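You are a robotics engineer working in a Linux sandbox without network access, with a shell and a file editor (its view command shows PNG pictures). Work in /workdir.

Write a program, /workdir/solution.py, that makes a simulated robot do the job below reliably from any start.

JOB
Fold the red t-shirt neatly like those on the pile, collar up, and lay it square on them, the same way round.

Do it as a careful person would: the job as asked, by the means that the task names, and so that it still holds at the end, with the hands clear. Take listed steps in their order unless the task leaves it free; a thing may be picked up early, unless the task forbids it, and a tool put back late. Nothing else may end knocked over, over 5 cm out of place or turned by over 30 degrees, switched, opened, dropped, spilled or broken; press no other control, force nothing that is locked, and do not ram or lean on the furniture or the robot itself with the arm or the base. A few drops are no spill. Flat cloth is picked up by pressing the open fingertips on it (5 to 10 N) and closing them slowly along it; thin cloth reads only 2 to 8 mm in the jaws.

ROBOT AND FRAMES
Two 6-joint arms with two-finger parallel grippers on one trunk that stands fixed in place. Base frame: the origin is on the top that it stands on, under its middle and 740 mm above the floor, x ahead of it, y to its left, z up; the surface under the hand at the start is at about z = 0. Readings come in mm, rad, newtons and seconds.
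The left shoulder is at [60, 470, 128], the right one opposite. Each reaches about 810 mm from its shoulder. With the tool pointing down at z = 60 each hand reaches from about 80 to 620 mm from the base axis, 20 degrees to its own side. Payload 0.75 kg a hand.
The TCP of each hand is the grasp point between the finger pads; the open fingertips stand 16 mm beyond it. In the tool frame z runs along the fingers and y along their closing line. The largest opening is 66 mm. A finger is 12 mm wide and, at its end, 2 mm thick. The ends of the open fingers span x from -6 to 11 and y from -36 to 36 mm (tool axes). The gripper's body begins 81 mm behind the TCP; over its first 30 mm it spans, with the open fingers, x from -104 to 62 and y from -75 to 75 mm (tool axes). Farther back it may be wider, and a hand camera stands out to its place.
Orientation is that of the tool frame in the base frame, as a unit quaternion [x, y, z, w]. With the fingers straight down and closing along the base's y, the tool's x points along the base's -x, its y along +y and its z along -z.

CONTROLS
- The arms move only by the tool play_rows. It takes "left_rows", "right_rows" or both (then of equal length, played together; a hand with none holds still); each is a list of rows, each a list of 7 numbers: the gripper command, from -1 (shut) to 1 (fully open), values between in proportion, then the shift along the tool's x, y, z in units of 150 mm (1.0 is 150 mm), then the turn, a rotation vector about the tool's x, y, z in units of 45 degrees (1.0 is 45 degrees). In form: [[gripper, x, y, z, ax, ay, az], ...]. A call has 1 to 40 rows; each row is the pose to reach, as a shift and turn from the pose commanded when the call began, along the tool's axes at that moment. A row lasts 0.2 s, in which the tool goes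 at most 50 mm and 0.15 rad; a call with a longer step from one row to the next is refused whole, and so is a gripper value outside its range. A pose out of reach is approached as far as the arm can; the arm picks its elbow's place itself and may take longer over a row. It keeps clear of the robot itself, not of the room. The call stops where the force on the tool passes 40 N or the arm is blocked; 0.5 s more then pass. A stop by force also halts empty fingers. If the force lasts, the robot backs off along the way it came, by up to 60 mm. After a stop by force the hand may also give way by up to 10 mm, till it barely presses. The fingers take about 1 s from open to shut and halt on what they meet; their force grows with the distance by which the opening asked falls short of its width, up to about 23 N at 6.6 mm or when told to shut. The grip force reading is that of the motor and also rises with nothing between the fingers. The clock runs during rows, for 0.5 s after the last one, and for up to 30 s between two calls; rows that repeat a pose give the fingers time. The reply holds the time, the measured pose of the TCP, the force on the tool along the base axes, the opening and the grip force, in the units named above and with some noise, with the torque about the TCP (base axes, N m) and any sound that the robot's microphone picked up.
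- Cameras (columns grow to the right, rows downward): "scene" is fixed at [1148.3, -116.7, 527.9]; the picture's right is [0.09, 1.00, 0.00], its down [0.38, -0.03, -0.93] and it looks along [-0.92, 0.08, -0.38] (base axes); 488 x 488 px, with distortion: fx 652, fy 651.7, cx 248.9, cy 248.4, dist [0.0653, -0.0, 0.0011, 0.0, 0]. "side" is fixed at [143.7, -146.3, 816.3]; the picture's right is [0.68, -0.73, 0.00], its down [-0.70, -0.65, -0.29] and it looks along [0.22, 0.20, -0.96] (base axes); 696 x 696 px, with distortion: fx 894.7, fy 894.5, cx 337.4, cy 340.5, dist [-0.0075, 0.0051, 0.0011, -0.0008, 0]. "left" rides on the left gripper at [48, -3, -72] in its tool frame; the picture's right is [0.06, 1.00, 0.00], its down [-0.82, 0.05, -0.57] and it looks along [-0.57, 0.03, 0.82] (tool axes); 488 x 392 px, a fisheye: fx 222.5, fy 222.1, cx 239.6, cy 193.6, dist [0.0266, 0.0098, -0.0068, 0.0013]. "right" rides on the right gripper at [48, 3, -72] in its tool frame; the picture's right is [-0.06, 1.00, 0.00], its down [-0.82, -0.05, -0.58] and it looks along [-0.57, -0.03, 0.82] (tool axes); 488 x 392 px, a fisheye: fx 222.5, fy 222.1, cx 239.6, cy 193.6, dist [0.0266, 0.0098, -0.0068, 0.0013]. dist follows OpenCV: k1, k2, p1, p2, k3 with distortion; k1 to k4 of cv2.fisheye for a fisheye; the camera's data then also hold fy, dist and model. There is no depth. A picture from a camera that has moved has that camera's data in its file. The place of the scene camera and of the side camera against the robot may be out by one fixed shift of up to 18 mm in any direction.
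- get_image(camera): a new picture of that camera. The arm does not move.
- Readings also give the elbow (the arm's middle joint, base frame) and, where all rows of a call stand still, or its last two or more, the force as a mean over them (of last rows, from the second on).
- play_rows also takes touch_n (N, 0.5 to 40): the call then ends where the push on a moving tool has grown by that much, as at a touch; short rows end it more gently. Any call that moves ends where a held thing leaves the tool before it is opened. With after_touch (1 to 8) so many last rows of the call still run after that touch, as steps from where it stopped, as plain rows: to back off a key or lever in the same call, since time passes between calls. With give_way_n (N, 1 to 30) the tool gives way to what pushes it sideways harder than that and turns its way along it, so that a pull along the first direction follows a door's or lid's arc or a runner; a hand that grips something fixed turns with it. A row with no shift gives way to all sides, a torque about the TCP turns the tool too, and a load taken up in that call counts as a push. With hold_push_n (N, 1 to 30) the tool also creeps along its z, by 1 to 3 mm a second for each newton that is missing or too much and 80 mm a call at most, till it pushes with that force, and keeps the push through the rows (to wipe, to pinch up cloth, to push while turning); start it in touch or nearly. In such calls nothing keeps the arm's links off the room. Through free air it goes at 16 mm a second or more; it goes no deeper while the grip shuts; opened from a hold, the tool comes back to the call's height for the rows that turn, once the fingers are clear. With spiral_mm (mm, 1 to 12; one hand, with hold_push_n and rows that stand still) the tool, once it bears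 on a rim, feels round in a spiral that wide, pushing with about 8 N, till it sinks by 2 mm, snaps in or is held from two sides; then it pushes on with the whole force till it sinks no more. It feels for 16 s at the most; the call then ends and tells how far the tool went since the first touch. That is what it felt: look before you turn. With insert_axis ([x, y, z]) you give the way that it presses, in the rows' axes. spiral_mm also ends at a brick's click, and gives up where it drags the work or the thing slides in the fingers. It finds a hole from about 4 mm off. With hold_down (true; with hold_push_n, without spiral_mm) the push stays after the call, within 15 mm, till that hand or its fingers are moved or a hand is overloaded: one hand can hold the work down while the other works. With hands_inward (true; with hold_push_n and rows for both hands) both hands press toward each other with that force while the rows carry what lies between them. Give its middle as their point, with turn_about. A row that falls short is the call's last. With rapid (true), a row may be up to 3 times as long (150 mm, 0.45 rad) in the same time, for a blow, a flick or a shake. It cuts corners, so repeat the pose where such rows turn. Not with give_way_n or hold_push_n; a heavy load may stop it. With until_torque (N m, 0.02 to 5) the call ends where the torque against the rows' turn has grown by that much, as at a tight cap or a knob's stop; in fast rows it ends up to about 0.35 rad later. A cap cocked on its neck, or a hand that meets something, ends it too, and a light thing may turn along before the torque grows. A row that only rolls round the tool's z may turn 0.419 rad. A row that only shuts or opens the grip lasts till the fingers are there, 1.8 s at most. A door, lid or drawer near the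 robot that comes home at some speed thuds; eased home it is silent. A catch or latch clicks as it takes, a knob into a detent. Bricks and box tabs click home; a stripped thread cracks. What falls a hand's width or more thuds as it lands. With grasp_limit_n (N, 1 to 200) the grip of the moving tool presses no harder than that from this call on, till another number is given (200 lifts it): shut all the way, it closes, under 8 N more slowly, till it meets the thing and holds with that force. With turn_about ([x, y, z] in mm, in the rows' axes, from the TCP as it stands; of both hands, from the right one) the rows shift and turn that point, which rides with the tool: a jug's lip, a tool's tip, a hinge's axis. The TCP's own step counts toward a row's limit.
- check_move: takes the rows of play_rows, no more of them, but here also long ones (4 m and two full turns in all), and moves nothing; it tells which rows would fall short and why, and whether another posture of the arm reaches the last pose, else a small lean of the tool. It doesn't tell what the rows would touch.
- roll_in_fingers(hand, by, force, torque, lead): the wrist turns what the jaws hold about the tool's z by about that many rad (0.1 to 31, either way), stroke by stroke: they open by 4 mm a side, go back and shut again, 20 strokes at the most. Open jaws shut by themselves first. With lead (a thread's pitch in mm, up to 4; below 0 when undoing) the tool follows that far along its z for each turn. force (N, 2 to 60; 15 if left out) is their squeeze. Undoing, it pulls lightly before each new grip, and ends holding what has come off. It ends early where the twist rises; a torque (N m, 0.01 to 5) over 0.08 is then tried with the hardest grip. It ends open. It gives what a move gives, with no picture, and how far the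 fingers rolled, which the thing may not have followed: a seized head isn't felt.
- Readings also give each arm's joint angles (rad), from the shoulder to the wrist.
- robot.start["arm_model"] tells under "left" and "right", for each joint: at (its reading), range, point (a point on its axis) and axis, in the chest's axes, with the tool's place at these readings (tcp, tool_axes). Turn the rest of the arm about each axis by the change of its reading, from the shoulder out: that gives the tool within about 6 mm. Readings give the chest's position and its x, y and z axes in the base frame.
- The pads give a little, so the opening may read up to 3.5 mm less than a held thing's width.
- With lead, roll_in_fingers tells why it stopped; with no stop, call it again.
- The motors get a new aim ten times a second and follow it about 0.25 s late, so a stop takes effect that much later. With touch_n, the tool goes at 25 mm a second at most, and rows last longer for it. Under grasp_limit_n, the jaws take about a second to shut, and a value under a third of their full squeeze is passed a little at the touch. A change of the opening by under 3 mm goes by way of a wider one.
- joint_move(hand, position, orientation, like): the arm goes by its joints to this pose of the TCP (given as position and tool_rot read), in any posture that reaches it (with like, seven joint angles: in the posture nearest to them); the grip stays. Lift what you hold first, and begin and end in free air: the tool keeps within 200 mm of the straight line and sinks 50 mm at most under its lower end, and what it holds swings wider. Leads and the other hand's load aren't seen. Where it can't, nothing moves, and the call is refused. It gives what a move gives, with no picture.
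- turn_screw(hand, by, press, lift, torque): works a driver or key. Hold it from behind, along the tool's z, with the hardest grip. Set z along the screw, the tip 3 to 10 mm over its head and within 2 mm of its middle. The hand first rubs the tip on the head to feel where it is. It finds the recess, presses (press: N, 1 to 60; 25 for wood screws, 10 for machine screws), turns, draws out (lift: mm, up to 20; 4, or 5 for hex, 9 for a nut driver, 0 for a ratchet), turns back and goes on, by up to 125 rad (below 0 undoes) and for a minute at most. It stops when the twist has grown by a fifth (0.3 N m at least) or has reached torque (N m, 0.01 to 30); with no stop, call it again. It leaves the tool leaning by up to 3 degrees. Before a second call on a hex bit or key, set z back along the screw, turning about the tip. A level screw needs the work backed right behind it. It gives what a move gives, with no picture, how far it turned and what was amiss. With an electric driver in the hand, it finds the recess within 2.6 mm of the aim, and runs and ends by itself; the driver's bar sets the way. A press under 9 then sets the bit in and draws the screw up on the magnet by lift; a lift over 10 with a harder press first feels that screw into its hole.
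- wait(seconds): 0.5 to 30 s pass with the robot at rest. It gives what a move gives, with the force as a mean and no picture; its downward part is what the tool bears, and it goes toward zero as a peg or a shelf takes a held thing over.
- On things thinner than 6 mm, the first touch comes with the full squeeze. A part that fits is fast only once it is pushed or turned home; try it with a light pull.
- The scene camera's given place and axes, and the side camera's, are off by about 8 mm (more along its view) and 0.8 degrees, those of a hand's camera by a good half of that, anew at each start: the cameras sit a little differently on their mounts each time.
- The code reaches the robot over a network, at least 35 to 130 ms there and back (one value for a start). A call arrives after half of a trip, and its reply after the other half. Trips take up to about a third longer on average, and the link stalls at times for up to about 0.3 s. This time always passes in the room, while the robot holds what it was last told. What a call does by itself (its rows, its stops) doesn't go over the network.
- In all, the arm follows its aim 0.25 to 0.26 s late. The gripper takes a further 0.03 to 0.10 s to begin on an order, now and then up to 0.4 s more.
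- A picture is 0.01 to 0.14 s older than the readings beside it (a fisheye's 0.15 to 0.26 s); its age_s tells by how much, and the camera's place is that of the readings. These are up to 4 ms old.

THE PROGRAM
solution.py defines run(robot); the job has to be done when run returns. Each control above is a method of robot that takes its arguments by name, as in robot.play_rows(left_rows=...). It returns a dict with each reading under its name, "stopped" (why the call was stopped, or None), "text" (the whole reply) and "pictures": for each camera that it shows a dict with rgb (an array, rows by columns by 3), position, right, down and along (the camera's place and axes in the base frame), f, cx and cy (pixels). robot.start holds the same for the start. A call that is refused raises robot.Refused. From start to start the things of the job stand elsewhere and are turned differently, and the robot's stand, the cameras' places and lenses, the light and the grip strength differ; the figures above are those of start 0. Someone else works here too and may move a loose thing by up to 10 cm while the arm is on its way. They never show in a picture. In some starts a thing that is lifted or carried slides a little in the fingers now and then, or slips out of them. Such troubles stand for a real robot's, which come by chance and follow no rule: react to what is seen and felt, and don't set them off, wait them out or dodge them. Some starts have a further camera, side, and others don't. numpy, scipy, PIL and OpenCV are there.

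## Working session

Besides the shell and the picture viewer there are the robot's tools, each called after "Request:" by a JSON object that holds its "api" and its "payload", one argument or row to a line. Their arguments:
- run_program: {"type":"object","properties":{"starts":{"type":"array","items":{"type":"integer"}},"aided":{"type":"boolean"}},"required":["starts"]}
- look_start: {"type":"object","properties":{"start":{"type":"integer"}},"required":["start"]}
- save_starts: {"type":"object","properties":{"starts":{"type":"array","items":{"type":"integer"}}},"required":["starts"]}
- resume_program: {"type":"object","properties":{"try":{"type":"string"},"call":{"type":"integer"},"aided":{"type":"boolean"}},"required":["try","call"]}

Start 0 reads:
t: 0.0
left_position: [329.8, 124.6, 251.3]
left_tool_rot: [0.003, 1.0, 0.005, -0.004]
left_force: [1.2, 1.0, -0.5]
left_wrist_torque: [0.03, 0.01, 0.02]
left_grip_width: 66.0
left_finger_force: 0.0
left_joint angles: [0.908, 0.302, 0.0, 1.087, 0.002, 1.768, 0.902]
left_elbow: [150.0, 354.6, 398.5]
right_position: [361.4, -207.7, 206.4]
right_tool_rot: [-0.002, 1.0, -0.005, -0.006]
right_force: [0.1, 0.1, -1.0]
right_wrist_torque: [-0.02, 0.01, -0.02]
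right_grip_width: 65.8
right_finger_force: 0.0
right_joint angles: [0.716, 0.147, 0.0, 1.457, 0.0, 1.555, 0.71]
right_elbow: [136.1, -402.5, 417.8]
chest position: [0.1, -0.1, 127.8]
chest axes: [[1.0, 0.0, 0.0], [0.0, 1.0, 0.0], [0.0, 0.0, 1.0]]
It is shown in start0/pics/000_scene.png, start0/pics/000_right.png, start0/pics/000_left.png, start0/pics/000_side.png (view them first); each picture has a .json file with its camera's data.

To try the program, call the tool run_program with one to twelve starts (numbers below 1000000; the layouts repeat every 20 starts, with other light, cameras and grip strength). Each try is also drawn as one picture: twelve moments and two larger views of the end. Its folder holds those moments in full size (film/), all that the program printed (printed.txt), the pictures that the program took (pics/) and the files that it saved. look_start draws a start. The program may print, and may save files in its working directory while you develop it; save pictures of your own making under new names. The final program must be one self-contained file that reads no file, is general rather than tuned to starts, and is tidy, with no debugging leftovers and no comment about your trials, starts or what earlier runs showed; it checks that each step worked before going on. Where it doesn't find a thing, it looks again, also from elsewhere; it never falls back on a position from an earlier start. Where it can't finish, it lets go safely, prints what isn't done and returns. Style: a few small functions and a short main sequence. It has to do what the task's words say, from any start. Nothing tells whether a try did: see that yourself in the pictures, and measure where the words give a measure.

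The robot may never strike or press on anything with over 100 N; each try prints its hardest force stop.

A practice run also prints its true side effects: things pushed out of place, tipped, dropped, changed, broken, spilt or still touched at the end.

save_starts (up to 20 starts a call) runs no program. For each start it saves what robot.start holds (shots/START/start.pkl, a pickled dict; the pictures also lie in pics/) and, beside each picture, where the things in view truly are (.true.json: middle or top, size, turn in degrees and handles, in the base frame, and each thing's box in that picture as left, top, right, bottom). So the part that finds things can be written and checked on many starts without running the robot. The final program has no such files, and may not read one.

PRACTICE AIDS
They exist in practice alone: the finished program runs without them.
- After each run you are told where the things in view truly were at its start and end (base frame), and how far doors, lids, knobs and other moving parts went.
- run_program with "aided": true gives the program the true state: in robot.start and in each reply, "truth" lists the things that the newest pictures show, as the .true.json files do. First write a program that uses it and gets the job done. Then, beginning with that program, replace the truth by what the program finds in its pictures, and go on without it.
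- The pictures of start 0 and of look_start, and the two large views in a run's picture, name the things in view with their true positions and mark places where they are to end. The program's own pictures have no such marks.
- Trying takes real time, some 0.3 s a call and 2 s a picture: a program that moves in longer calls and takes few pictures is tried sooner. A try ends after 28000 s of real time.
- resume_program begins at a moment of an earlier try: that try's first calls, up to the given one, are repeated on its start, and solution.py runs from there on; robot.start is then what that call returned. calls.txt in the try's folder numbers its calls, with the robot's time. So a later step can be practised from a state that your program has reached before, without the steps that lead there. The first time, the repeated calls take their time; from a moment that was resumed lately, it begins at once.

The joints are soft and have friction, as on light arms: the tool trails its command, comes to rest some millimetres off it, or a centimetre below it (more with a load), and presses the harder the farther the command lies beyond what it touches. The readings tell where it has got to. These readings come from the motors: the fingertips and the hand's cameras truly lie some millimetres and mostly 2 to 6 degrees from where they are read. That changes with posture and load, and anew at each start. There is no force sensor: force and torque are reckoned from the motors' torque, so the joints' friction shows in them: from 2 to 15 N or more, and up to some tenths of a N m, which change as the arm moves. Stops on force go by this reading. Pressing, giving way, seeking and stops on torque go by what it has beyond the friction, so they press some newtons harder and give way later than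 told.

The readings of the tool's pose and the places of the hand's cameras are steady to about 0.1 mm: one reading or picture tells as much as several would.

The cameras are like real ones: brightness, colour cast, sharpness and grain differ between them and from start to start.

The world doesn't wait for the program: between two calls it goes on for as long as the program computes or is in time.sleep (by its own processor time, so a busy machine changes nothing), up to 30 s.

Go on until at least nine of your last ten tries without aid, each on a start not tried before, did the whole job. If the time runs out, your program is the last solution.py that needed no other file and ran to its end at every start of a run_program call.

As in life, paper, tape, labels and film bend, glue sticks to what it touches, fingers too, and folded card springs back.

```bash
cd /workdir; ls -laR . | head -50; cat start0/pics/*.json
```

```text
.:
total 16
drwxr-xr-x  4 agent agent 4096 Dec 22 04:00 .
drwxr-xr-x 22 root  root  4096 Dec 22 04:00 ..
drwxr-xr-x  2 agent agent 4096 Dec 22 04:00 pics
drwxr-xr-x  3 agent agent 4096 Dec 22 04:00 start0

./pics:
total 8
drwxr-xr-x 2 agent agent 4096 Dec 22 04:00 .
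drwxr-xr-x 4 agent agent 4096 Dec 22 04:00 ..

./start0:
total 12
drwxr-xr-x 3 agent agent 4096 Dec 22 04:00 .
drwxr-xr-x 4 agent agent 4096 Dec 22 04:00 ..
drwxr-xr-x 2 agent agent 4096 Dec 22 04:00 pics

./start0/pics:
total 1320
drwxr-xr-x 2 agent agent   4096 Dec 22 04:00 .
drwxr-xr-x 3 agent agent   4096 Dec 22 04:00 ..
-rw-r--r-- 1 agent agent    267 Jan  1  1970 000_left.json
-rw-r--r-- 1 agent agent 226183 Jan  1  1970 000_left.png
-rw-r--r-- 1 agent agent    273 Jan  1  1970 000_right.json
-rw-r--r-- 1 agent agent 223398 Jan  1  1970 000_right.png
-rw-r--r-- 1 agent agent    268 Jan  1  1970 000_scene.json
-rw-r--r-- 1 agent agent 277920 Jan  1  1970 000_scene.png
-rw-r--r-- 1 agent agent    274 Jan  1  1970 000_side.json
-rw-r--r-- 1 agent agent 592170 Jan  1  1970 000_side.png
{"position": [283.2, 121.7, 323.9], "right": [-0.055, 0.9984, 0.0106], "down": [0.8221, 0.0393, 0.568], "along": [0.5668, 0.04, -0.8229], "f": 222.5, "cx": 239.6, "cy": 193.6, "fy": 222.1, "dist": [0.0266, 0.0098, -0.0068, 0.0013], "model": "fisheye", "age_s": 0.245}{"position": [315.0, -204.7, 278.8], "right": [0.0555, 0.9984, -0.012], "down": [0.8235, -0.0389, 0.5659], "along": [0.5645, -0.0412, -0.8244], "f": 222.5, "cx": 239.6, "cy": 193.6, "fy": 222.1, "dist": [0.0266, 0.0098, -0.0068, 0.0013], "model": "fisheye", "age_s": 0.205}{"position": [1148.3, -116.7, 527.9], "right": [0.0873, 0.9962, 0.0], "down": [0.3757, -0.0329, -0.9261], "along": [-0.9226, 0.0809, -0.3772], "f": 652.0, "cx": 248.9, "cy": 248.4, "fy": 651.7, "dist": [0.0653, -0.0, 0.0011, 0.0, 0], "model": "radial", "age_s": 0.052}{"position": [143.7, -146.3, 816.3], "right": [0.6828, -0.7306, 0.0], "down": [-0.6981, -0.6524, -0.295], "along": [0.2155, 0.2015, -0.9555], "f": 894.7, "cx": 337.4, "cy": 340.5, "fy": 894.5, "dist":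 [-0.0075, 0.0051, 0.0011, -0.0008, 0], "model": "radial", "age_s": 0.048}
```

View /workdir/start0/pics/000_scene.png

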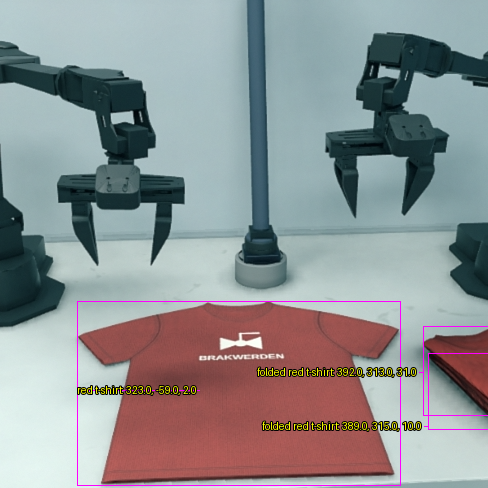

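View /workdir/start0/pics/000_side.png

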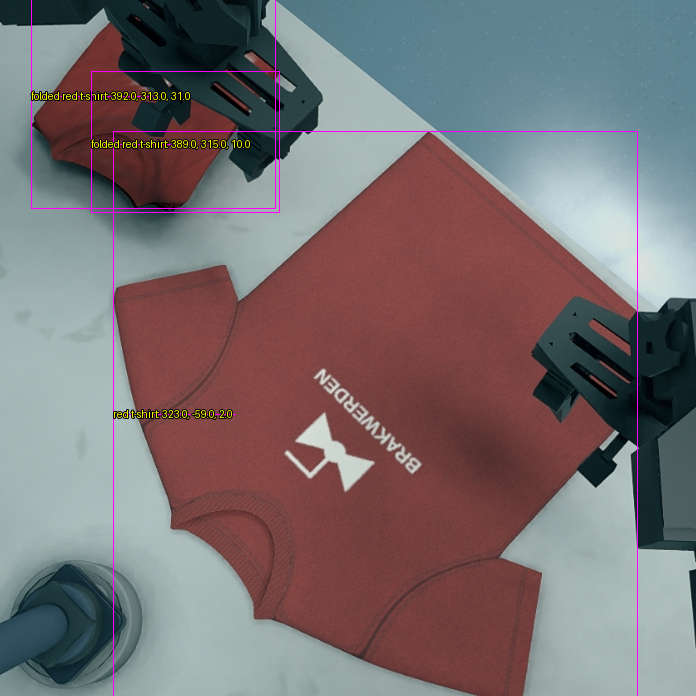

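View /workdir/start0/pics/000_left.png

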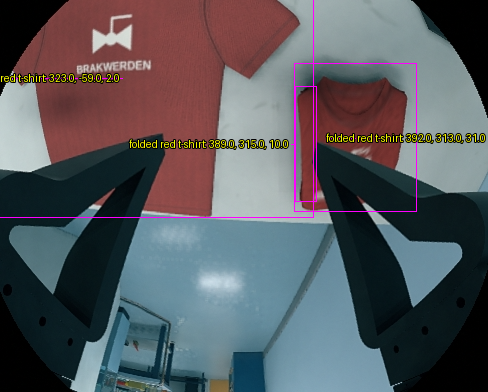

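View /workdir/start0/pics/000_right.png

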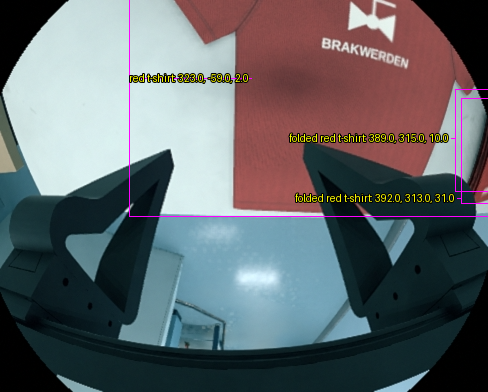

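Request:
{"api": "save_starts", "payload": {
  "starts": [0,1,2,3,4,5,6,7,8,9,10,11,12,13,14,15,16,17,18,19]
}}

```text
shots/0: start.pkl, pics/000_scene.true.json, pics/000_right.true.json, pics/000_left.true.json, pics/000_side.true.json
shots/1: start.pkl, pics/000_scene.true.json, pics/000_right.true.json, pics/000_left.true.json, pics/000_side.true.json
shots/2: start.pkl, pics/000_scene.true.json, pics/000_right.true.json, pics/000_left.true.json, pics/000_side.true.json
shots/3: start.pkl, pics/000_scene.true.json, pics/000_right.true.json, pics/000_left.true.json, pics/000_side.true.json
shots/4: start.pkl, pics/000_scene.true.json, pics/000_right.true.json, pics/000_left.true.json, pics/000_side.true.json
shots/5: start.pkl, pics/000_scene.true.json, pics/000_right.true.json, pics/000_left.true.json, pics/000_side.true.json
shots/6: start.pkl, pics/000_scene.true.json, pics/000_right.true.json, pics/000_left.true.json, pics/000_side.true.json
shots/7: start.pkl, pics/000_scene.true.json, pics/000_right.true.json, pics/000_left.true.json, pics/000_side.true.json
shots/8: start.pkl, pics/000_scene.true.json, pics/000_right.true.json, pics/000_left.true.json, pics/000_side.true.json
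shots/9: start.pkl, pics/000_scene.true.json, pics/000_right.true.json, pics/000_left.true.json, pics/000_side.true.json
shots/10: start.pkl, pics/000_scene.true.json, pics/000_right.true.json, pics/000_left.true.json, pics/000_side.true.json
shots/11: start.pkl, pics/000_scene.true.json, pics/000_right.true.json, pics/000_left.true.json, pics/000_side.true.json
shots/12: start.pkl, pics/000_scene.true.json, pics/000_right.true.json, pics/000_left.true.json, pics/000_side.true.json
shots/13: start.pkl, pics/000_scene.true.json, pics/000_right.true.json, pics/000_left.true.json, pics/000_side.true.json
shots/14: start.pkl, pics/000_scene.true.json, pics/000_right.true.json, pics/000_left.true.json, pics/000_side.true.json
shots/15: start.pkl, pics/000_scene.true.json, pics/000_right.true.json, pics/000_left.true.json, pics/000_side.true.json
shots/16: start.pkl, pics/000_scene.true.json, pics/000_right.true.json, pics/000_left.true.json, pics/000_side.true.json
shots/17: start.pkl, pics/000_scene.true.json, pics/000_right.true.json, pics/000_left.true.json, pics/000_side.true.json
shots/18: start.pkl, pics/000_scene.true.json, pics/000_right.true.json, pics/000_left.true.json, pics/000_side.true.json
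shots/19: start.pkl, pics/000_scene.true.json, pics/000_right.true.json, pics/000_left.true.json, pics/000_side.true.json
```

```bash
cd /workdir; nproc; free -g; python3 -V; python3 -c "import cv2, scipy, numpy; print(cv2.__version__, scipy.__version__, numpy.__version__)"; pip list 2>/dev/null | head -60
```

```text
2
               total        used        free      shared  buff/cache   available
Mem:               3           0           3           0           0           3
Swap:              0           0           0
Python 3.13.15
4.12.0 1.16.1 2.3.5
```

```bash
cd /workdir; ls shots/0 shots/0/pics; cat shots/0/pics/000_side.true.json; echo; python3 -c "
import pickle
d=pickle.load(open('shots/0/start.pkl','rb'))
for k,v in d.items():
    if k=='pictures':
        for c,p in v.items(): print(c,{a:(b if a!='rgb' else b.shape) for a,b in p.items()})
    else: print(k,v)
"
python3 - <<'E'
import json,pickle
for s in range(20):
    d=pickle.load(open(f'/workdir/shots/{s}/start.pkl','rb'))
    print(s,list(d['pictures']),d['left_position'],d['right_position'],d['pictures']['scene']['position'],d['pictures']['side']['position'] if 'side' in d['pictures'] else None)
    seen={}
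    for c in d['pictures']:
        t=json.load(open(f'/workdir/shots/{s}/pics/000_{c}.true.json'))
        for o in (t if isinstance(t,list) else t.get('things',t)):
            o=dict(o); o.pop('box',None); seen[json.dumps(o)]=1
    for k in seen: print('   ',k)
E
```

```text
shots/0:
pics
start.pkl

shots/0/pics:
000_left.json
000_left.png
000_left.true.json
000_right.json
000_right.png
000_right.true.json
000_scene.json
000_scene.png
000_scene.true.json
000_side.json
000_side.png
000_side.true.json
{"time_s": 0.0, "things": [{"name": "red t-shirt", "centre": [323.0, -59.0, 2.0], "corners": [[199.0, -307.0, 3.0], [548.0, -234.0, 2.0], [560.0, 99.0, 2.0], [217.0, 198.0, 3.0]], "top_z": 8.0, "own_corners": [[548.0, -234.0, 2.0], [560.0, 99.0, 2.0], [217.0, 198.0, 3.0], [199.0, -307.0, 3.0]], "lies_open": 1.0, "neck": [120.0, -51.0, 2.0], "box": [113, 131, 637, 703]}, {"name": "folded red t-shirt", "centre": [392.0, 313.0, 31.0], "size": [189.0, 229.0, 21.0], "yaw": 102.0, "tilt": 0, "foot_top_z": [21.0, 42.0], "box": [31, -14, 275, 208]}, {"name": "folded red t-shirt", "centre": [389.0, 315.0, 10.0], "size": [189.0, 229.0, 21.0], "yaw": 99.0, "tilt": 0, "foot_top_z": [-2.0, 22.0], "box": [91, 71, 279, 212]}]}
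stopped None
text t: 0.0
left_position: [329.8, 124.6, 251.3]
left_tool_rot: [0.003, 1.0, 0.005, -0.004]
left_force: [1.2, 1.0, -0.5]
left_wrist_torque: [0.03, 0.01, 0.02]
left_grip_width: 66.0
left_finger_force: 0.0
left_joint angles: [0.908, 0.302, 0.0, 1.087, 0.002, 1.768, 0.902]
left_elbow: [150.0, 354.6, 398.5]
right_position: [361.4, -207.7, 206.4]
right_tool_rot: [-0.002, 1.0, -0.005, -0.006]
right_force: [0.1, 0.1, -1.0]
right_wrist_torque: [-0.02, 0.01, -0.02]
right_grip_width: 65.8
right_finger_force: 0.0
right_joint angles: [0.716, 0.147, 0.0, 1.457, 0.0, 1.555, 0.71]
right_elbow: [136.1, -402.5, 417.8]
chest position: [0.1, -0.1, 127.8]
chest axes: [[1.0, 0.0, 0.0], [0.0, 1.0, 0.0], [0.0, 0.0, 1.0]]
t 0.0
left_position [329.8, 124.6, 251.3]
left_tool_rot [0.003, 1.0, 0.005, -0.004]
left_force [1.2, 1.0, -0.5]
left_wrist_torque [0.03, 0.01, 0.02]
left_grip_width 66.0
left_finger_force 0.0
left_joint angles [0.908, 0.302, 0.0, 1.087, 0.002, 1.768, 0.902]
left_elbow [150.0, 354.6, 398.5]
right_position [361.4, -207.7, 206.4]
right_tool_rot [-0.002, 1.0, -0.005, -0.006]
right_force [0.1, 0.1, -1.0]
right_wrist_torque [-0.02, 0.01, -0.02]
right_grip_width 65.8
right_finger_force 0.0
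right_joint angles [0.716, 0.147, 0.0, 1.457, 0.0, 1.555, 0.71]
right_elbow [136.1, -402.5, 417.8]
chest position [0.1, -0.1, 127.8]
chest axes [[1.0, 0.0, 0.0], [0.0, 1.0, 0.0], [0.0, 0.0, 1.0]]
scene {'position': array([1148.3, -116.7,  527.9]), 'right': array([0.0873, 0.9962, 0.    ]), 'down': array([ 0.3757, -0.0329, -0.9261]), 'along': array([-0.9226,  0.0809, -0.3772]), 'f': 652.0, 'cx': 248.9, 'cy': 248.4, 'fy': 651.7, 'dist': array([ 0.0653, -0.    ,  0.0011,  0.    ,  0.    ]), 'model': 'radial', 'age_s': 0.052, 'rgb': (488, 488, 3)}
right {'position': array([ 315. , -204.7,  278.8]), 'right': array([ 0.0555,  0.9984, -0.012 ]), 'down': array([ 0.8235, -0.0389,  0.5659]), 'along': array([ 0.5645, -0.0412, -0.8244]), 'f': 222.5, 'cx': 239.6, 'cy': 193.6, 'fy': 222.1, 'dist': array([ 0.0266,  0.0098, -0.0068,  0.0013]), 'model': 'fisheye', 'age_s': 0.205, 'rgb': (392, 488, 3)}
left {'position': array([283.2, 121.7, 323.9]), 'right': array([-0.055 ,  0.9984,  0.0106]), 'down': array([0.8221, 0.0393, 0.568 ]), 'along': array([ 0.5668,  0.04  , -0.8229]), 'f': 222.5, 'cx': 239.6, 'cy': 193.6, 'fy': 222.1, 'dist': array([ 0.0266,  0.0098, -0.0068,  0.0013]), 'model': 'fisheye', 'age_s': 0.245, 'rgb': (392, 488, 3)}
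side {'position': array([ 143.7, -146.3,  816.3]), 'right': array([ 0.6828, -0.7306,  0.    ]), 'down': array([-0.6981, -0.6524, -0.295 ]), 'along': array([ 0.2155,  0.2015, -0.9555]), 'f': 894.7, 'cx': 337.4, 'cy': 340.5, 'fy': 894.5, 'dist': array([-0.0075,  0.0051,  0.0011, -0.0008,  0.    ]), 'model': 'radial', 'age_s': 0.048, 'rgb': (696, 696, 3)}
arm_model {'left': {'at': [0.90705, 0.30177, 0.0, 1.08682, 0.00122, 1.76732, 0.90164], 'range': [[-3.05433, 3.05433], [-1.81514, 1.22173], [0.0, 0.0], [0.03491, 3.10669], [-3.05433, 3.05433], [-1.8326, 2.19911], [-3.05433, 3.05433]], 'point': [[60.0, 470.0, -48.0], [60.0, 470.0, 0.0], [60.0, 470.0, 0.0], [150.0, 355.0, 268.8], [271.1, 200.1, 305.0], [331.7, 122.6, 323.1], [330.7, 123.7, 218.4]], 'axis': [[0.0, 0.0, -1.0], [0.7877, 0.6161, 0.0], [0.0, 0.0, 0.0], [0.7877, 0.6161, 0.0], [-0.6059, 0.7746, -0.1812], [0.7878, 0.6159, -0.0012], [0.0098, -0.0106, 0.9999]], 'slides': [False, False, False, False, False, False, False], 'tcp': [329.9, 124.7, 123.4], 'tool_axes': [[-0.9999, 0.0047, 0.0091], [0.0048, 0.9999, 0.0106], [-0.009, 0.0106, -0.9999]]}, 'right': {'at': [0.71611, 0.14731, 0.0, 1.45665, -0.00017, 1.55439, 0.71087], 'range': [[-3.05433, 3.05433], [-1.81514, 1.22173], [0.0, 0.0], [0.03491, 3.10669], [-3.05433, 3.05433], [-1.8326, 2.19911], [-3.05433, 3.05433]], 'point': [[60.0, -470.0, -48.0], [60.0, -470.0, 0.0], [60.0, -470.0, 0.0], [137.7, -402.4, 288.0], [288.4, -271.2, 281.4], [363.8, -205.6, 278.1], [362.5, -206.8, 173.4]], 'axis': [[0.0, 0.0, 1.0], [-0.6564, 0.7544, 0.0], [0.0, 0.0, 0.0], [-0.6564, 0.7544, 0.0], [0.754, 0.656, -0.0331], [-0.6564, 0.7544, -0.0001], [-0.0126, -0.0111, -0.9999]], 'slides': [False, False, False, False, False, False, False], 'tcp': [361.4, -207.8, 78.4], 'tool_axes': [[-0.9999, -0.0043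, 0.0119], [-0.0044, 0.9999, -0.0111], [-0.0118, -0.0111, -0.9999]]}}
0 ['scene', 'right', 'left', 'side'] [329.8, 124.6, 251.3] [361.4, -207.7, 206.4] [1148.3 -116.7  527.9] [ 143.7 -146.3  816.3]
    {"name": "red t-shirt", "centre": [323.0, -59.0, 2.0], "corners": [[199.0, -307.0, 3.0], [548.0, -234.0, 2.0], [560.0, 99.0, 2.0], [217.0, 198.0, 3.0]], "top_z": 8.0, "own_corners": [[548.0, -234.0, 2.0], [560.0, 99.0, 2.0], [217.0, 198.0, 3.0], [199.0, -307.0, 3.0]], "lies_open": 1.0, "neck": [120.0, -51.0, 2.0]}
    {"name": "folded red t-shirt", "centre": [392.0, 313.0, 31.0], "size": [189.0, 229.0, 21.0], "yaw": 102.0, "tilt": 0, "foot_top_z": [21.0, 42.0]}
    {"name": "folded red t-shirt", "centre": [389.0, 315.0, 10.0], "size": [189.0, 229.0, 21.0], "yaw": 99.0, "tilt": 0, "foot_top_z": [-2.0, 22.0]}
1 ['scene', 'right', 'left', 'side'] [384.9, 160.0, 205.5] [328.6, -126.4, 206.1] [844.6  10.6 310.7] [  60.4 -107.9  780.9]
    {"name": "red t-shirt", "centre": [271.0, 11.0, 2.0], "corners": [[149.0, -238.0, 3.0], [497.0, -162.0, 2.0], [507.0, 171.0, 2.0], [164.0, 267.0, 3.0]], "top_z": 8.0, "own_corners": [[497.0, -162.0, 2.0], [507.0, 171.0, 2.0], [164.0, 267.0, 3.0], [149.0, -238.0, 3.0]], "lies_open": 1.0, "neck": [68.0, 17.0, 2.0]}
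    {"name": "folded red t-shirt", "centre": [340.0, 459.0, 31.0], "size": [189.0, 229.0, 21.0], "yaw": 119.0, "tilt": 0, "foot_top_z": [21.0, 42.0]}
    {"name": "folded red t-shirt", "centre": [338.0, 470.0, 10.0], "size": [189.0, 229.0, 21.0], "yaw": 116.0, "tilt": 0, "foot_top_z": [-2.0, 22.0]}
2 ['scene', 'right', 'left', 'side'] [306.5, 320.3, 310.3] [288.8, 14.2, 206.9] [-469.9  232.7  408.1] [ 42.7  61.5 830. ]
    {"name": "red t-shirt", "centre": [244.0, 203.0, 2.0], "corners": [[397.0, -28.0, 3.0], [317.0, 470.0, 3.0], [-11.0, 331.0, 2.0], [42.0, 2.0, 2.0]], "top_z": 10.0, "own_corners": [[-11.0, 331.0, 2.0], [42.0, 2.0, 2.0], [397.0, -28.0, 3.0], [317.0, 470.0, 3.0]], "lies_open": 1.0, "neck": [444.0, 235.0, 2.0]}
    {"name": "folded red t-shirt", "centre": [242.0, -248.0, 31.0], "size": [189.0, 229.0, 21.0], "yaw": -66.0, "tilt": 0, "foot_top_z": [21.0, 42.0]}
    {"name": "folded red t-shirt", "centre": [244.0, -258.0, 10.0], "size": [189.0, 229.0, 21.0], "yaw": -69.0, "tilt": 0, "foot_top_z": [-2.0, 22.0]}
3 ['scene', 'right', 'left', 'side'] [331.8, 117.3, 205.7] [333.3, -115.7, 205.9] [1021.4 -507.4  318.9] [132.7 141.7 787.4]
    {"name": "red t-shirt", "centre": [269.0, 44.0, 2.0], "corners": [[126.0, -194.0, 3.0], [480.0, -148.0, 2.0], [518.0, 182.0, 2.0], [184.0, 308.0, 3.0]], "top_z": 8.0, "own_corners": [[480.0, -148.0, 2.0], [518.0, 182.0, 2.0], [184.0, 308.0, 3.0], [126.0, -194.0, 3.0]], "lies_open": 1.0, "neck": [67.0, 67.0, 2.0]}
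    {"name": "folded red t-shirt", "centre": [334.0, 392.0, 31.0], "size": [189.0, 229.0, 21.0], "yaw": 80.0, "tilt": 0, "foot_top_z": [21.0, 42.0]}
    {"name": "folded red t-shirt", "centre": [337.0, 405.0, 10.0], "size": [189.0, 229.0, 21.0], "yaw": 78.0, "tilt": 0, "foot_top_z": [-2.0, 22.0]}
4 ['scene', 'right', 'left', 'side'] [305.4, 177.2, 250.7] [340.4, -91.0, 205.2] [619.2 501.9 287.5] [ 48.6  77.3 783.3]
    {"name": "red t-shirt", "centre": [267.0, 97.0, 2.0], "corners": [[135.0, -147.0, 3.0], [486.0, -86.0, 2.0], [510.0, 246.0, 2.0], [170.0, 356.0, 3.0]], "top_z": 8.0, "own_corners": [[486.0, -86.0, 2.0], [510.0, 246.0, 2.0], [170.0, 356.0, 3.0], [135.0, -147.0, 3.0]], "lies_open": 1.0, "neck": [64.0, 111.0, 2.0]}
    {"name": "folded red t-shirt", "centre": [418.0, 482.0, 31.0], "size": [189.0, 229.0, 21.0], "yaw": 92.0, "tilt": 0, "foot_top_z": [21.0, 42.0]}
    {"name": "folded red t-shirt", "centre": [419.0, 490.0, 10.0], "size": [189.0, 229.0, 21.0], "yaw": 90.0, "tilt": 0, "foot_top_z": [-2.0, 22.0]}
5 ['scene', 'right', 'left', 'side'] [375.9, 179.3, 205.8] [336.5, -104.1, 205.8] [-98.5 563.1 351.2] [ 18.3  44.  781.4]
    {"name": "red t-shirt", "centre": [262.0, 25.0, 2.0], "corners": [[118.0, 262.0, 3.0], [178.0, -239.0, 3.0], [512.0, -112.0, 2.0], [472.0, 218.0, 2.0]], "top_z": 9.0, "own_corners": [[512.0, -112.0, 2.0], [472.0, 218.0, 2.0], [118.0, 262.0, 3.0], [178.0, -239.0, 3.0]], "lies_open": 1.0, "neck": [60.0, 1.0, 2.0]}
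    {"name": "folded red t-shirt", "centre": [308.0, 460.0, 31.0], "size": [189.0, 229.0, 21.0], "yaw": 61.0, "tilt": 0, "foot_top_z": [21.0, 42.0]}
    {"name": "folded red t-shirt", "centre": [315.0, 462.0, 10.0], "size": [189.0, 229.0, 21.0], "yaw": 59.0, "tilt": 0, "foot_top_z": [-2.0, 22.0]}
6 ['scene', 'right', 'left', 'side'] [329.5, 257.3, 240.8] [349.9, -46.7, 204.3] [1091.5  498.8  332.9] [ 79.5 108.3 796.1]
    {"name": "red t-shirt", "centre": [285.0, 27.0, 2.0], "corners": [[177.0, 282.0, 3.0], [164.0, -222.0, 3.0], [512.0, -145.0, 2.0], [521.0, 187.0, 2.0]], "top_z": 9.0, "own_corners": [[512.0, -145.0, 2.0], [521.0, 187.0, 2.0], [177.0, 282.0, 3.0], [164.0, -222.0, 3.0]], "lies_open": 1.0, "neck": [82.0, 32.0, 2.0]}
    {"name": "folded red t-shirt", "centre": [319.0, 549.0, 31.0], "size": [189.0, 229.0, 21.0], "yaw": 71.0, "tilt": 0, "foot_top_z": [21.0, 42.0]}
    {"name": "folded red t-shirt", "centre": [324.0, 555.0, 10.0], "size": [189.0, 229.0, 21.0], "yaw": 69.0, "tilt": 0, "foot_top_z": [-2.0, 22.0]}
7 ['scene', 'right', 'left', 'side'] [373.2, 185.4, 205.9] [318.6, -152.5, 266.5] [ 820.  -145.   386.8] [147.1 -47.1 827. ]
    {"name": "red t-shirt", "centre": [304.0, 62.0, 2.0], "corners": [[178.0, 309.0, 3.0], [200.0, -195.0, 3.0], [542.0, -95.0, 2.0], [528.0, 238.0, 2.0]], "top_z": 9.0, "own_corners": [[542.0, -95.0, 2.0], [528.0, 238.0, 2.0], [178.0, 309.0, 3.0], [200.0, -195.0, 3.0]], "lies_open": 1.0, "neck": [101.0, 53.0, 2.0]}
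    {"name": "folded red t-shirt", "centre": [346.0, 432.0, 31.0], "size": [189.0, 229.0, 21.0], "yaw": 83.0, "tilt": 0, "foot_top_z": [21.0, 42.0]}
    {"name": "folded red t-shirt", "centre": [349.0, 447.0, 10.0], "size": [189.0, 229.0, 21.0], "yaw": 80.0, "tilt": 0, "foot_top_z": [-2.0, 22.0]}
8 ['scene', 'right', 'left', 'side'] [349.2, 44.4, 204.2] [311.2, -279.1, 292.4] [-51.6 448.4 333.4] [ 170.4 -334.2  782.3]
    {"name": "red t-shirt", "centre": [266.0, -91.0, 2.0], "corners": [[79.0, 114.0, 3.0], [235.0, -366.0, 3.0], [538.0, -178.0, 2.0], [435.0, 139.0, 2.0]], "top_z": 9.0, "own_corners": [[538.0, -178.0, 2.0], [435.0, 139.0, 2.0], [79.0, 114.0, 3.0], [235.0, -366.0, 3.0]], "lies_open": 1.0, "neck": [73.0, -154.0, 2.0]}
    {"name": "folded red t-shirt", "centre": [268.0, 295.0, 31.0], "size": [189.0, 229.0, 21.0], "yaw": 94.0, "tilt": 0, "foot_top_z": [21.0, 42.0]}
    {"name": "folded red t-shirt", "centre": [266.0, 301.0, 10.0], "size": [189.0, 229.0, 21.0], "yaw": 92.0, "tilt": 0, "foot_top_z": [-2.0, 22.0]}
9 ['scene', 'right', 'left', 'side'] [332.3, 117.1, 236.8] [337.9, -99.5, 205.4] [ 991.9 -436.7  540.3] [ 62.9 -16.8 790.4]
    {"name": "red t-shirt", "centre": [258.0, -15.0, 2.0], "corners": [[131.0, 231.0, 3.0], [155.0, -273.0, 3.0], [497.0, -171.0, 2.0], [481.0, 162.0, 2.0]], "top_z": 8.0, "own_corners": [[497.0, -171.0, 2.0], [481.0, 162.0, 2.0], [131.0, 231.0, 3.0], [155.0, -273.0, 3.0]], "lies_open": 1.0, "neck": [55.0, -25.0, 2.0]}
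    {"name": "folded red t-shirt", "centre": [344.0, 394.0, 31.0], "size": [189.0, 229.0, 21.0], "yaw": 70.0, "tilt": 0, "foot_top_z": [21.0, 42.0]}
    {"name": "folded red t-shirt", "centre": [349.0, 399.0, 10.0], "size": [189.0, 229.0, 21.0], "yaw": 68.0, "tilt": 0, "foot_top_z": [-2.0, 22.0]}
10 ['scene', 'right', 'left', 'side'] [323.0, 142.5, 271.6] [316.8, -156.6, 257.3] [804.2  64.9 349.3] [ 88.  193.3 777.7]
    {"name": "red t-shirt", "centre": [266.0, 60.0, 2.0], "corners": [[143.0, 308.0, 3.0], [160.0, -196.0, 3.0], [503.0, -99.0, 2.0], [492.0, 234.0, 2.0]], "top_z": 10.0, "own_corners": [[503.0, -99.0, 2.0], [492.0, 234.0, 2.0], [143.0, 308.0, 3.0], [160.0, -196.0, 3.0]], "lies_open": 1.0, "neck": [63.0, 53.0, 2.0]}
    {"name": "folded red t-shirt", "centre": [366.0, 451.0, 31.0], "size": [189.0, 229.0, 21.0], "yaw": 96.0, "tilt": 0, "foot_top_z": [21.0, 42.0]}
    {"name": "folded red t-shirt", "centre": [364.0, 456.0, 10.0], "size": [189.0, 229.0, 21.0], "yaw": 94.0, "tilt": 0, "foot_top_z": [-2.0, 22.0]}
11 ['scene', 'right', 'left', 'side'] [312.3, 164.7, 228.1] [315.2, -158.3, 245.3] [ 704.  -355.9  306.1] [-38.7 -77.9 772.4]
    {"name": "red t-shirt", "centre": [262.0, 60.0, 2.0], "corners": [[150.0, 314.0, 3.0], [144.0, -191.0, 3.0], [491.0, -109.0, 2.0], [495.0, 224.0, 2.0]], "top_z": 9.0, "own_corners": [[491.0, -109.0, 2.0], [495.0, 224.0, 2.0], [150.0, 314.0, 3.0], [144.0, -191.0, 3.0]], "lies_open": 1.0, "neck": [59.0, 63.0, 2.0]}
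    {"name": "folded red t-shirt", "centre": [327.0, 384.0, 31.0], "size": [189.0, 229.0, 21.0], "yaw": 79.0, "tilt": 0, "foot_top_z": [21.0, 42.0]}
    {"name": "folded red t-shirt", "centre": [330.0, 396.0, 10.0], "size": [189.0, 229.0, 21.0], "yaw": 76.0, "tilt": 0, "foot_top_z": [-2.0, 22.0]}
12 ['scene', 'right', 'left', 'side'] [306.9, 173.9, 238.3] [330.7, -122.5, 206.0] [785.4 139.7 366.7] [ -5.6  28.6 777.8]
    {"name": "red t-shirt", "centre": [282.0, 0.0, 2.0], "corners": [[119.0, 224.0, 3.0], [220.0, -270.0, 3.0], [542.0, -117.0, 2.0], [476.0, 209.0, 2.0]], "top_z": 8.0, "own_corners": [[542.0, -117.0, 2.0], [476.0, 209.0, 2.0], [119.0, 224.0, 3.0], [220.0, -270.0, 3.0]], "lies_open": 1.0, "neck": [83.0, -41.0, 2.0]}
    {"name": "folded red t-shirt", "centre": [394.0, 402.0, 31.0], "size": [189.0, 229.0, 21.0], "yaw": 94.0, "tilt": 0, "foot_top_z": [21.0, 42.0]}
    {"name": "folded red t-shirt", "centre": [392.0, 408.0, 10.0], "size": [189.0, 229.0, 21.0], "yaw": 91.0, "tilt": 0, "foot_top_z": [-2.0, 22.0]}
13 ['scene', 'right', 'left', 'side'] [376.1, 178.7, 206.1] [326.9, -132.2, 205.9] [933.9 644.3 478. ] [101.1 131.2 824.4]
    {"name": "red t-shirt", "centre": [257.0, 45.0, 2.0], "corners": [[113.0, 283.0, 3.0], [173.0, -219.0, 3.0], [506.0, -93.0, 2.0], [467.0, 238.0, 2.0]], "top_z": 8.0, "own_corners": [[506.0, -93.0, 2.0], [467.0, 238.0, 2.0], [113.0, 283.0, 3.0], [173.0, -219.0, 3.0]], "lies_open": 1.0, "neck": [55.0, 22.0, 2.0]}
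    {"name": "folded red t-shirt", "centre": [329.0, 444.0, 31.0], "size": [189.0, 229.0, 21.0], "yaw": 92.0, "tilt": 0, "foot_top_z": [21.0, 42.0]}
    {"name": "folded red t-shirt", "centre": [329.0, 452.0, 10.0], "size": [189.0, 229.0, 21.0], "yaw": 89.0, "tilt": 0, "foot_top_z": [-2.0, 22.0]}
14 ['scene', 'right', 'left', 'side'] [308.4, 172.8, 234.1] [333.3, -114.3, 237.7] [775.7  50.6 424.9] [105.3 -60.1 796.6]
    {"name": "red t-shirt", "centre": [296.0, 31.0, 2.0], "corners": [[185.0, 285.0, 3.0], [177.0, -219.0, 3.0], [525.0, -139.0, 2.0], [530.0, 194.0, 2.0]], "top_z": 9.0, "own_corners": [[525.0, -139.0, 2.0], [530.0, 194.0, 2.0], [185.0, 285.0, 3.0], [177.0, -219.0, 3.0]], "lies_open": 1.0, "neck": [93.0, 34.0, 2.0]}
    {"name": "folded red t-shirt", "centre": [383.0, 373.0, 31.0], "size": [189.0, 229.0, 21.0], "yaw": 115.0, "tilt": 0, "foot_top_z": [21.0, 42.0]}
    {"name": "folded red t-shirt", "centre": [380.0, 383.0, 10.0], "size": [189.0, 229.0, 21.0], "yaw": 113.0, "tilt": 0, "foot_top_z": [-2.0, 22.0]}
15 ['scene', 'right', 'left', 'side'] [372.7, 186.4, 206.1] [318.4, -152.4, 206.3] [850.8 107.3 321.9] [ 64.3 189.  791.2]
    {"name": "red t-shirt", "centre": [265.0, 63.0, 2.0], "corners": [[146.0, 313.0, 3.0], [154.0, -191.0, 3.0], [499.0, -100.0, 2.0], [494.0, 233.0, 2.0]], "top_z": 8.0, "own_corners": [[499.0, -100.0, 2.0], [494.0, 233.0, 2.0], [146.0, 313.0, 3.0], [154.0, -191.0, 3.0]], "lies_open": 1.0, "neck": [62.0, 60.0, 2.0]}
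    {"name": "folded red t-shirt", "centre": [393.0, 470.0, 31.0], "size": [189.0, 229.0, 21.0], "yaw": 105.0, "tilt": 0, "foot_top_z": [21.0, 42.0]}
    {"name": "folded red t-shirt", "centre": [391.0, 473.0, 10.0], "size": [189.0, 229.0, 21.0], "yaw": 102.0, "tilt": 0, "foot_top_z": [-2.0, 22.0]}
16 ['scene', 'right', 'left', 'side'] [306.5, 175.4, 281.1] [347.4, -59.2, 204.8] [766.3 319.3 284.2] [ -7.5  78.7 763.4]
    {"name": "red t-shirt", "centre": [281.0, 72.0, 2.0], "corners": [[158.0, 320.0, 3.0], [175.0, -184.0, 3.0], [518.0, -86.0, 2.0], [506.0, 246.0, 2.0]], "top_z": 8.0, "own_corners": [[518.0, -86.0, 2.0], [506.0, 246.0, 2.0], [158.0, 320.0, 3.0], [175.0, -184.0, 3.0]], "lies_open": 1.0, "neck": [78.0, 65.0, 2.0]}
    {"name": "folded red t-shirt", "centre": [373.0, 495.0, 31.0], "size": [189.0, 229.0, 21.0], "yaw": 98.0, "tilt": 0, "foot_top_z": [21.0, 42.0]}
    {"name": "folded red t-shirt", "centre": [371.0, 498.0, 10.0], "size": [189.0, 229.0, 21.0], "yaw": 95.0, "tilt": 0, "foot_top_z": [-2.0, 22.0]}
17 ['scene', 'right', 'left', 'side'] [395.8, 236.2, 206.1] [335.3, -107.1, 205.6] [ 851.1 -648.1  541.7] [ 44.1  69.4 809.7]
    {"name": "red t-shirt", "centre": [309.0, 103.0, 2.0], "corners": [[193.0, 355.0, 3.0], [195.0, -150.0, 3.0], [541.0, -63.0, 2.0], [540.0, 270.0, 2.0]], "top_z": 8.0, "own_corners": [[541.0, -63.0, 2.0], [540.0, 270.0, 2.0], [193.0, 355.0, 3.0], [195.0, -150.0, 3.0]], "lies_open": 1.0, "neck": [106.0, 102.0, 2.0]}
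    {"name": "folded red t-shirt", "centre": [369.0, 534.0, 31.0], "size": [189.0, 229.0, 21.0], "yaw": 98.0, "tilt": 0, "foot_top_z": [21.0, 42.0]}
    {"name": "folded red t-shirt", "centre": [367.0, 537.0, 10.0], "size": [189.0, 229.0, 21.0], "yaw": 96.0, "tilt": 0, "foot_top_z": [-2.0, 22.0]}
18 ['scene', 'right', 'left', 'side'] [362.5, 206.7, 206.0] [327.6, -129.8, 205.9] [ 830.7 -111.9  316.9] [119.9   8.1 821.4]
    {"name": "red t-shirt", "centre": [285.0, 16.0, 2.0], "corners": [[146.0, 256.0, 3.0], [196.0, -246.0, 3.0], [532.0, -126.0, 2.0], [499.0, 205.0, 2.0]], "top_z": 8.0, "own_corners": [[532.0, -126.0, 2.0], [499.0, 205.0, 2.0], [146.0, 256.0, 3.0], [196.0, -246.0, 3.0]], "lies_open": 1.0, "neck": [83.0, -4.0, 2.0]}
    {"name": "folded red t-shirt", "centre": [312.0, 417.0, 31.0], "size": [189.0, 229.0, 21.0], "yaw": 107.0, "tilt": 0, "foot_top_z": [21.0, 42.0]}
    {"name": "folded red t-shirt", "centre": [310.0, 421.0, 10.0], "size": [189.0, 229.0, 21.0], "yaw": 105.0, "tilt": 0, "foot_top_z": [-2.0, 22.0]}
19 ['scene', 'right', 'left', 'side'] [344.6, 73.9, 205.4] [337.0, -245.6, 226.8] [-46.  437.1 432.2] [ 194.1 -250.9  786.4]
    {"name": "red t-shirt", "centre": [287.0, -149.0, 2.0], "corners": [[127.0, 77.0, 3.0], [222.0, -418.0, 3.0], [546.0, -269.0, 2.0], [483.0, 58.0, 2.0]], "top_z": 8.0, "own_corners": [[546.0, -269.0, 2.0], [483.0, 58.0, 2.0], [127.0, 77.0, 3.0], [222.0, -418.0, 3.0]], "lies_open": 1.0, "neck": [88.0, -187.0, 2.0]}
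    {"name": "folded red t-shirt", "centre": [313.0, 364.0, 31.0], "size": [189.0, 229.0, 21.0], "yaw": 95.0, "tilt": 0, "foot_top_z": [21.0, 42.0]}
    {"name": "folded red t-shirt", "centre": [311.0, 370.0, 10.0], "size": [189.0, 229.0, 21.0], "yaw": 92.0, "tilt": 0, "foot_top_z": [-2.0, 22.0]}
```

```bash
cd /workdir; mkdir -p dev view; cat > dev/mont.py <<'E'
import cv2, numpy as np, sys
def montage(ims, cols, w=None, labels=None):
    out=[]
    if w is None: w=ims[0].shape[1]
    h=max(int(im.shape[0]*w/im.shape[1]) for im in ims)
    for i,im in enumerate(ims):
        r=cv2.resize(im,(w,int(im.shape[0]*w/im.shape[1])),interpolation=cv2.INTER_AREA)
        c=np.zeros((h,w,3),np.uint8); c[:r.shape[0]]=r
        if labels: cv2.putText(c,str(labels[i]),(5,18),cv2.FONT_HERSHEY_SIMPLEX,0.55,(0,255,255),2)
        out.append(c)
    while len(out)%cols: out.append(np.zeros_like(out[0]))
    return np.vstack([np.hstack(out[i:i+cols]) for i in range(0,len(out),cols)])
if __name__=='__main__':
    o=sys.argv[1]; cols=int(sys.argv[2]); w=int(sys.argv[3]); fs=sys.argv[4:]
    cv2.imwrite(o,montage([cv2.imread(f) for f in fs],cols,w,[f.split('/')[-1][:-4] for f in fs]))
E
python3 - <<'E'
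import sys; sys.path.insert(0,'/workdir/dev')
from mont import *
for c in ['scene','side','left','right']:
    cv2.imwrite(f'/workdir/view/all_{c}.png',montage([cv2.imread(f'/workdir/shots/{s}/pics/000_{c}.png') for s in range(20)],5,380,list(map(str,range(20)))))
E
```

```text
(no output)
```

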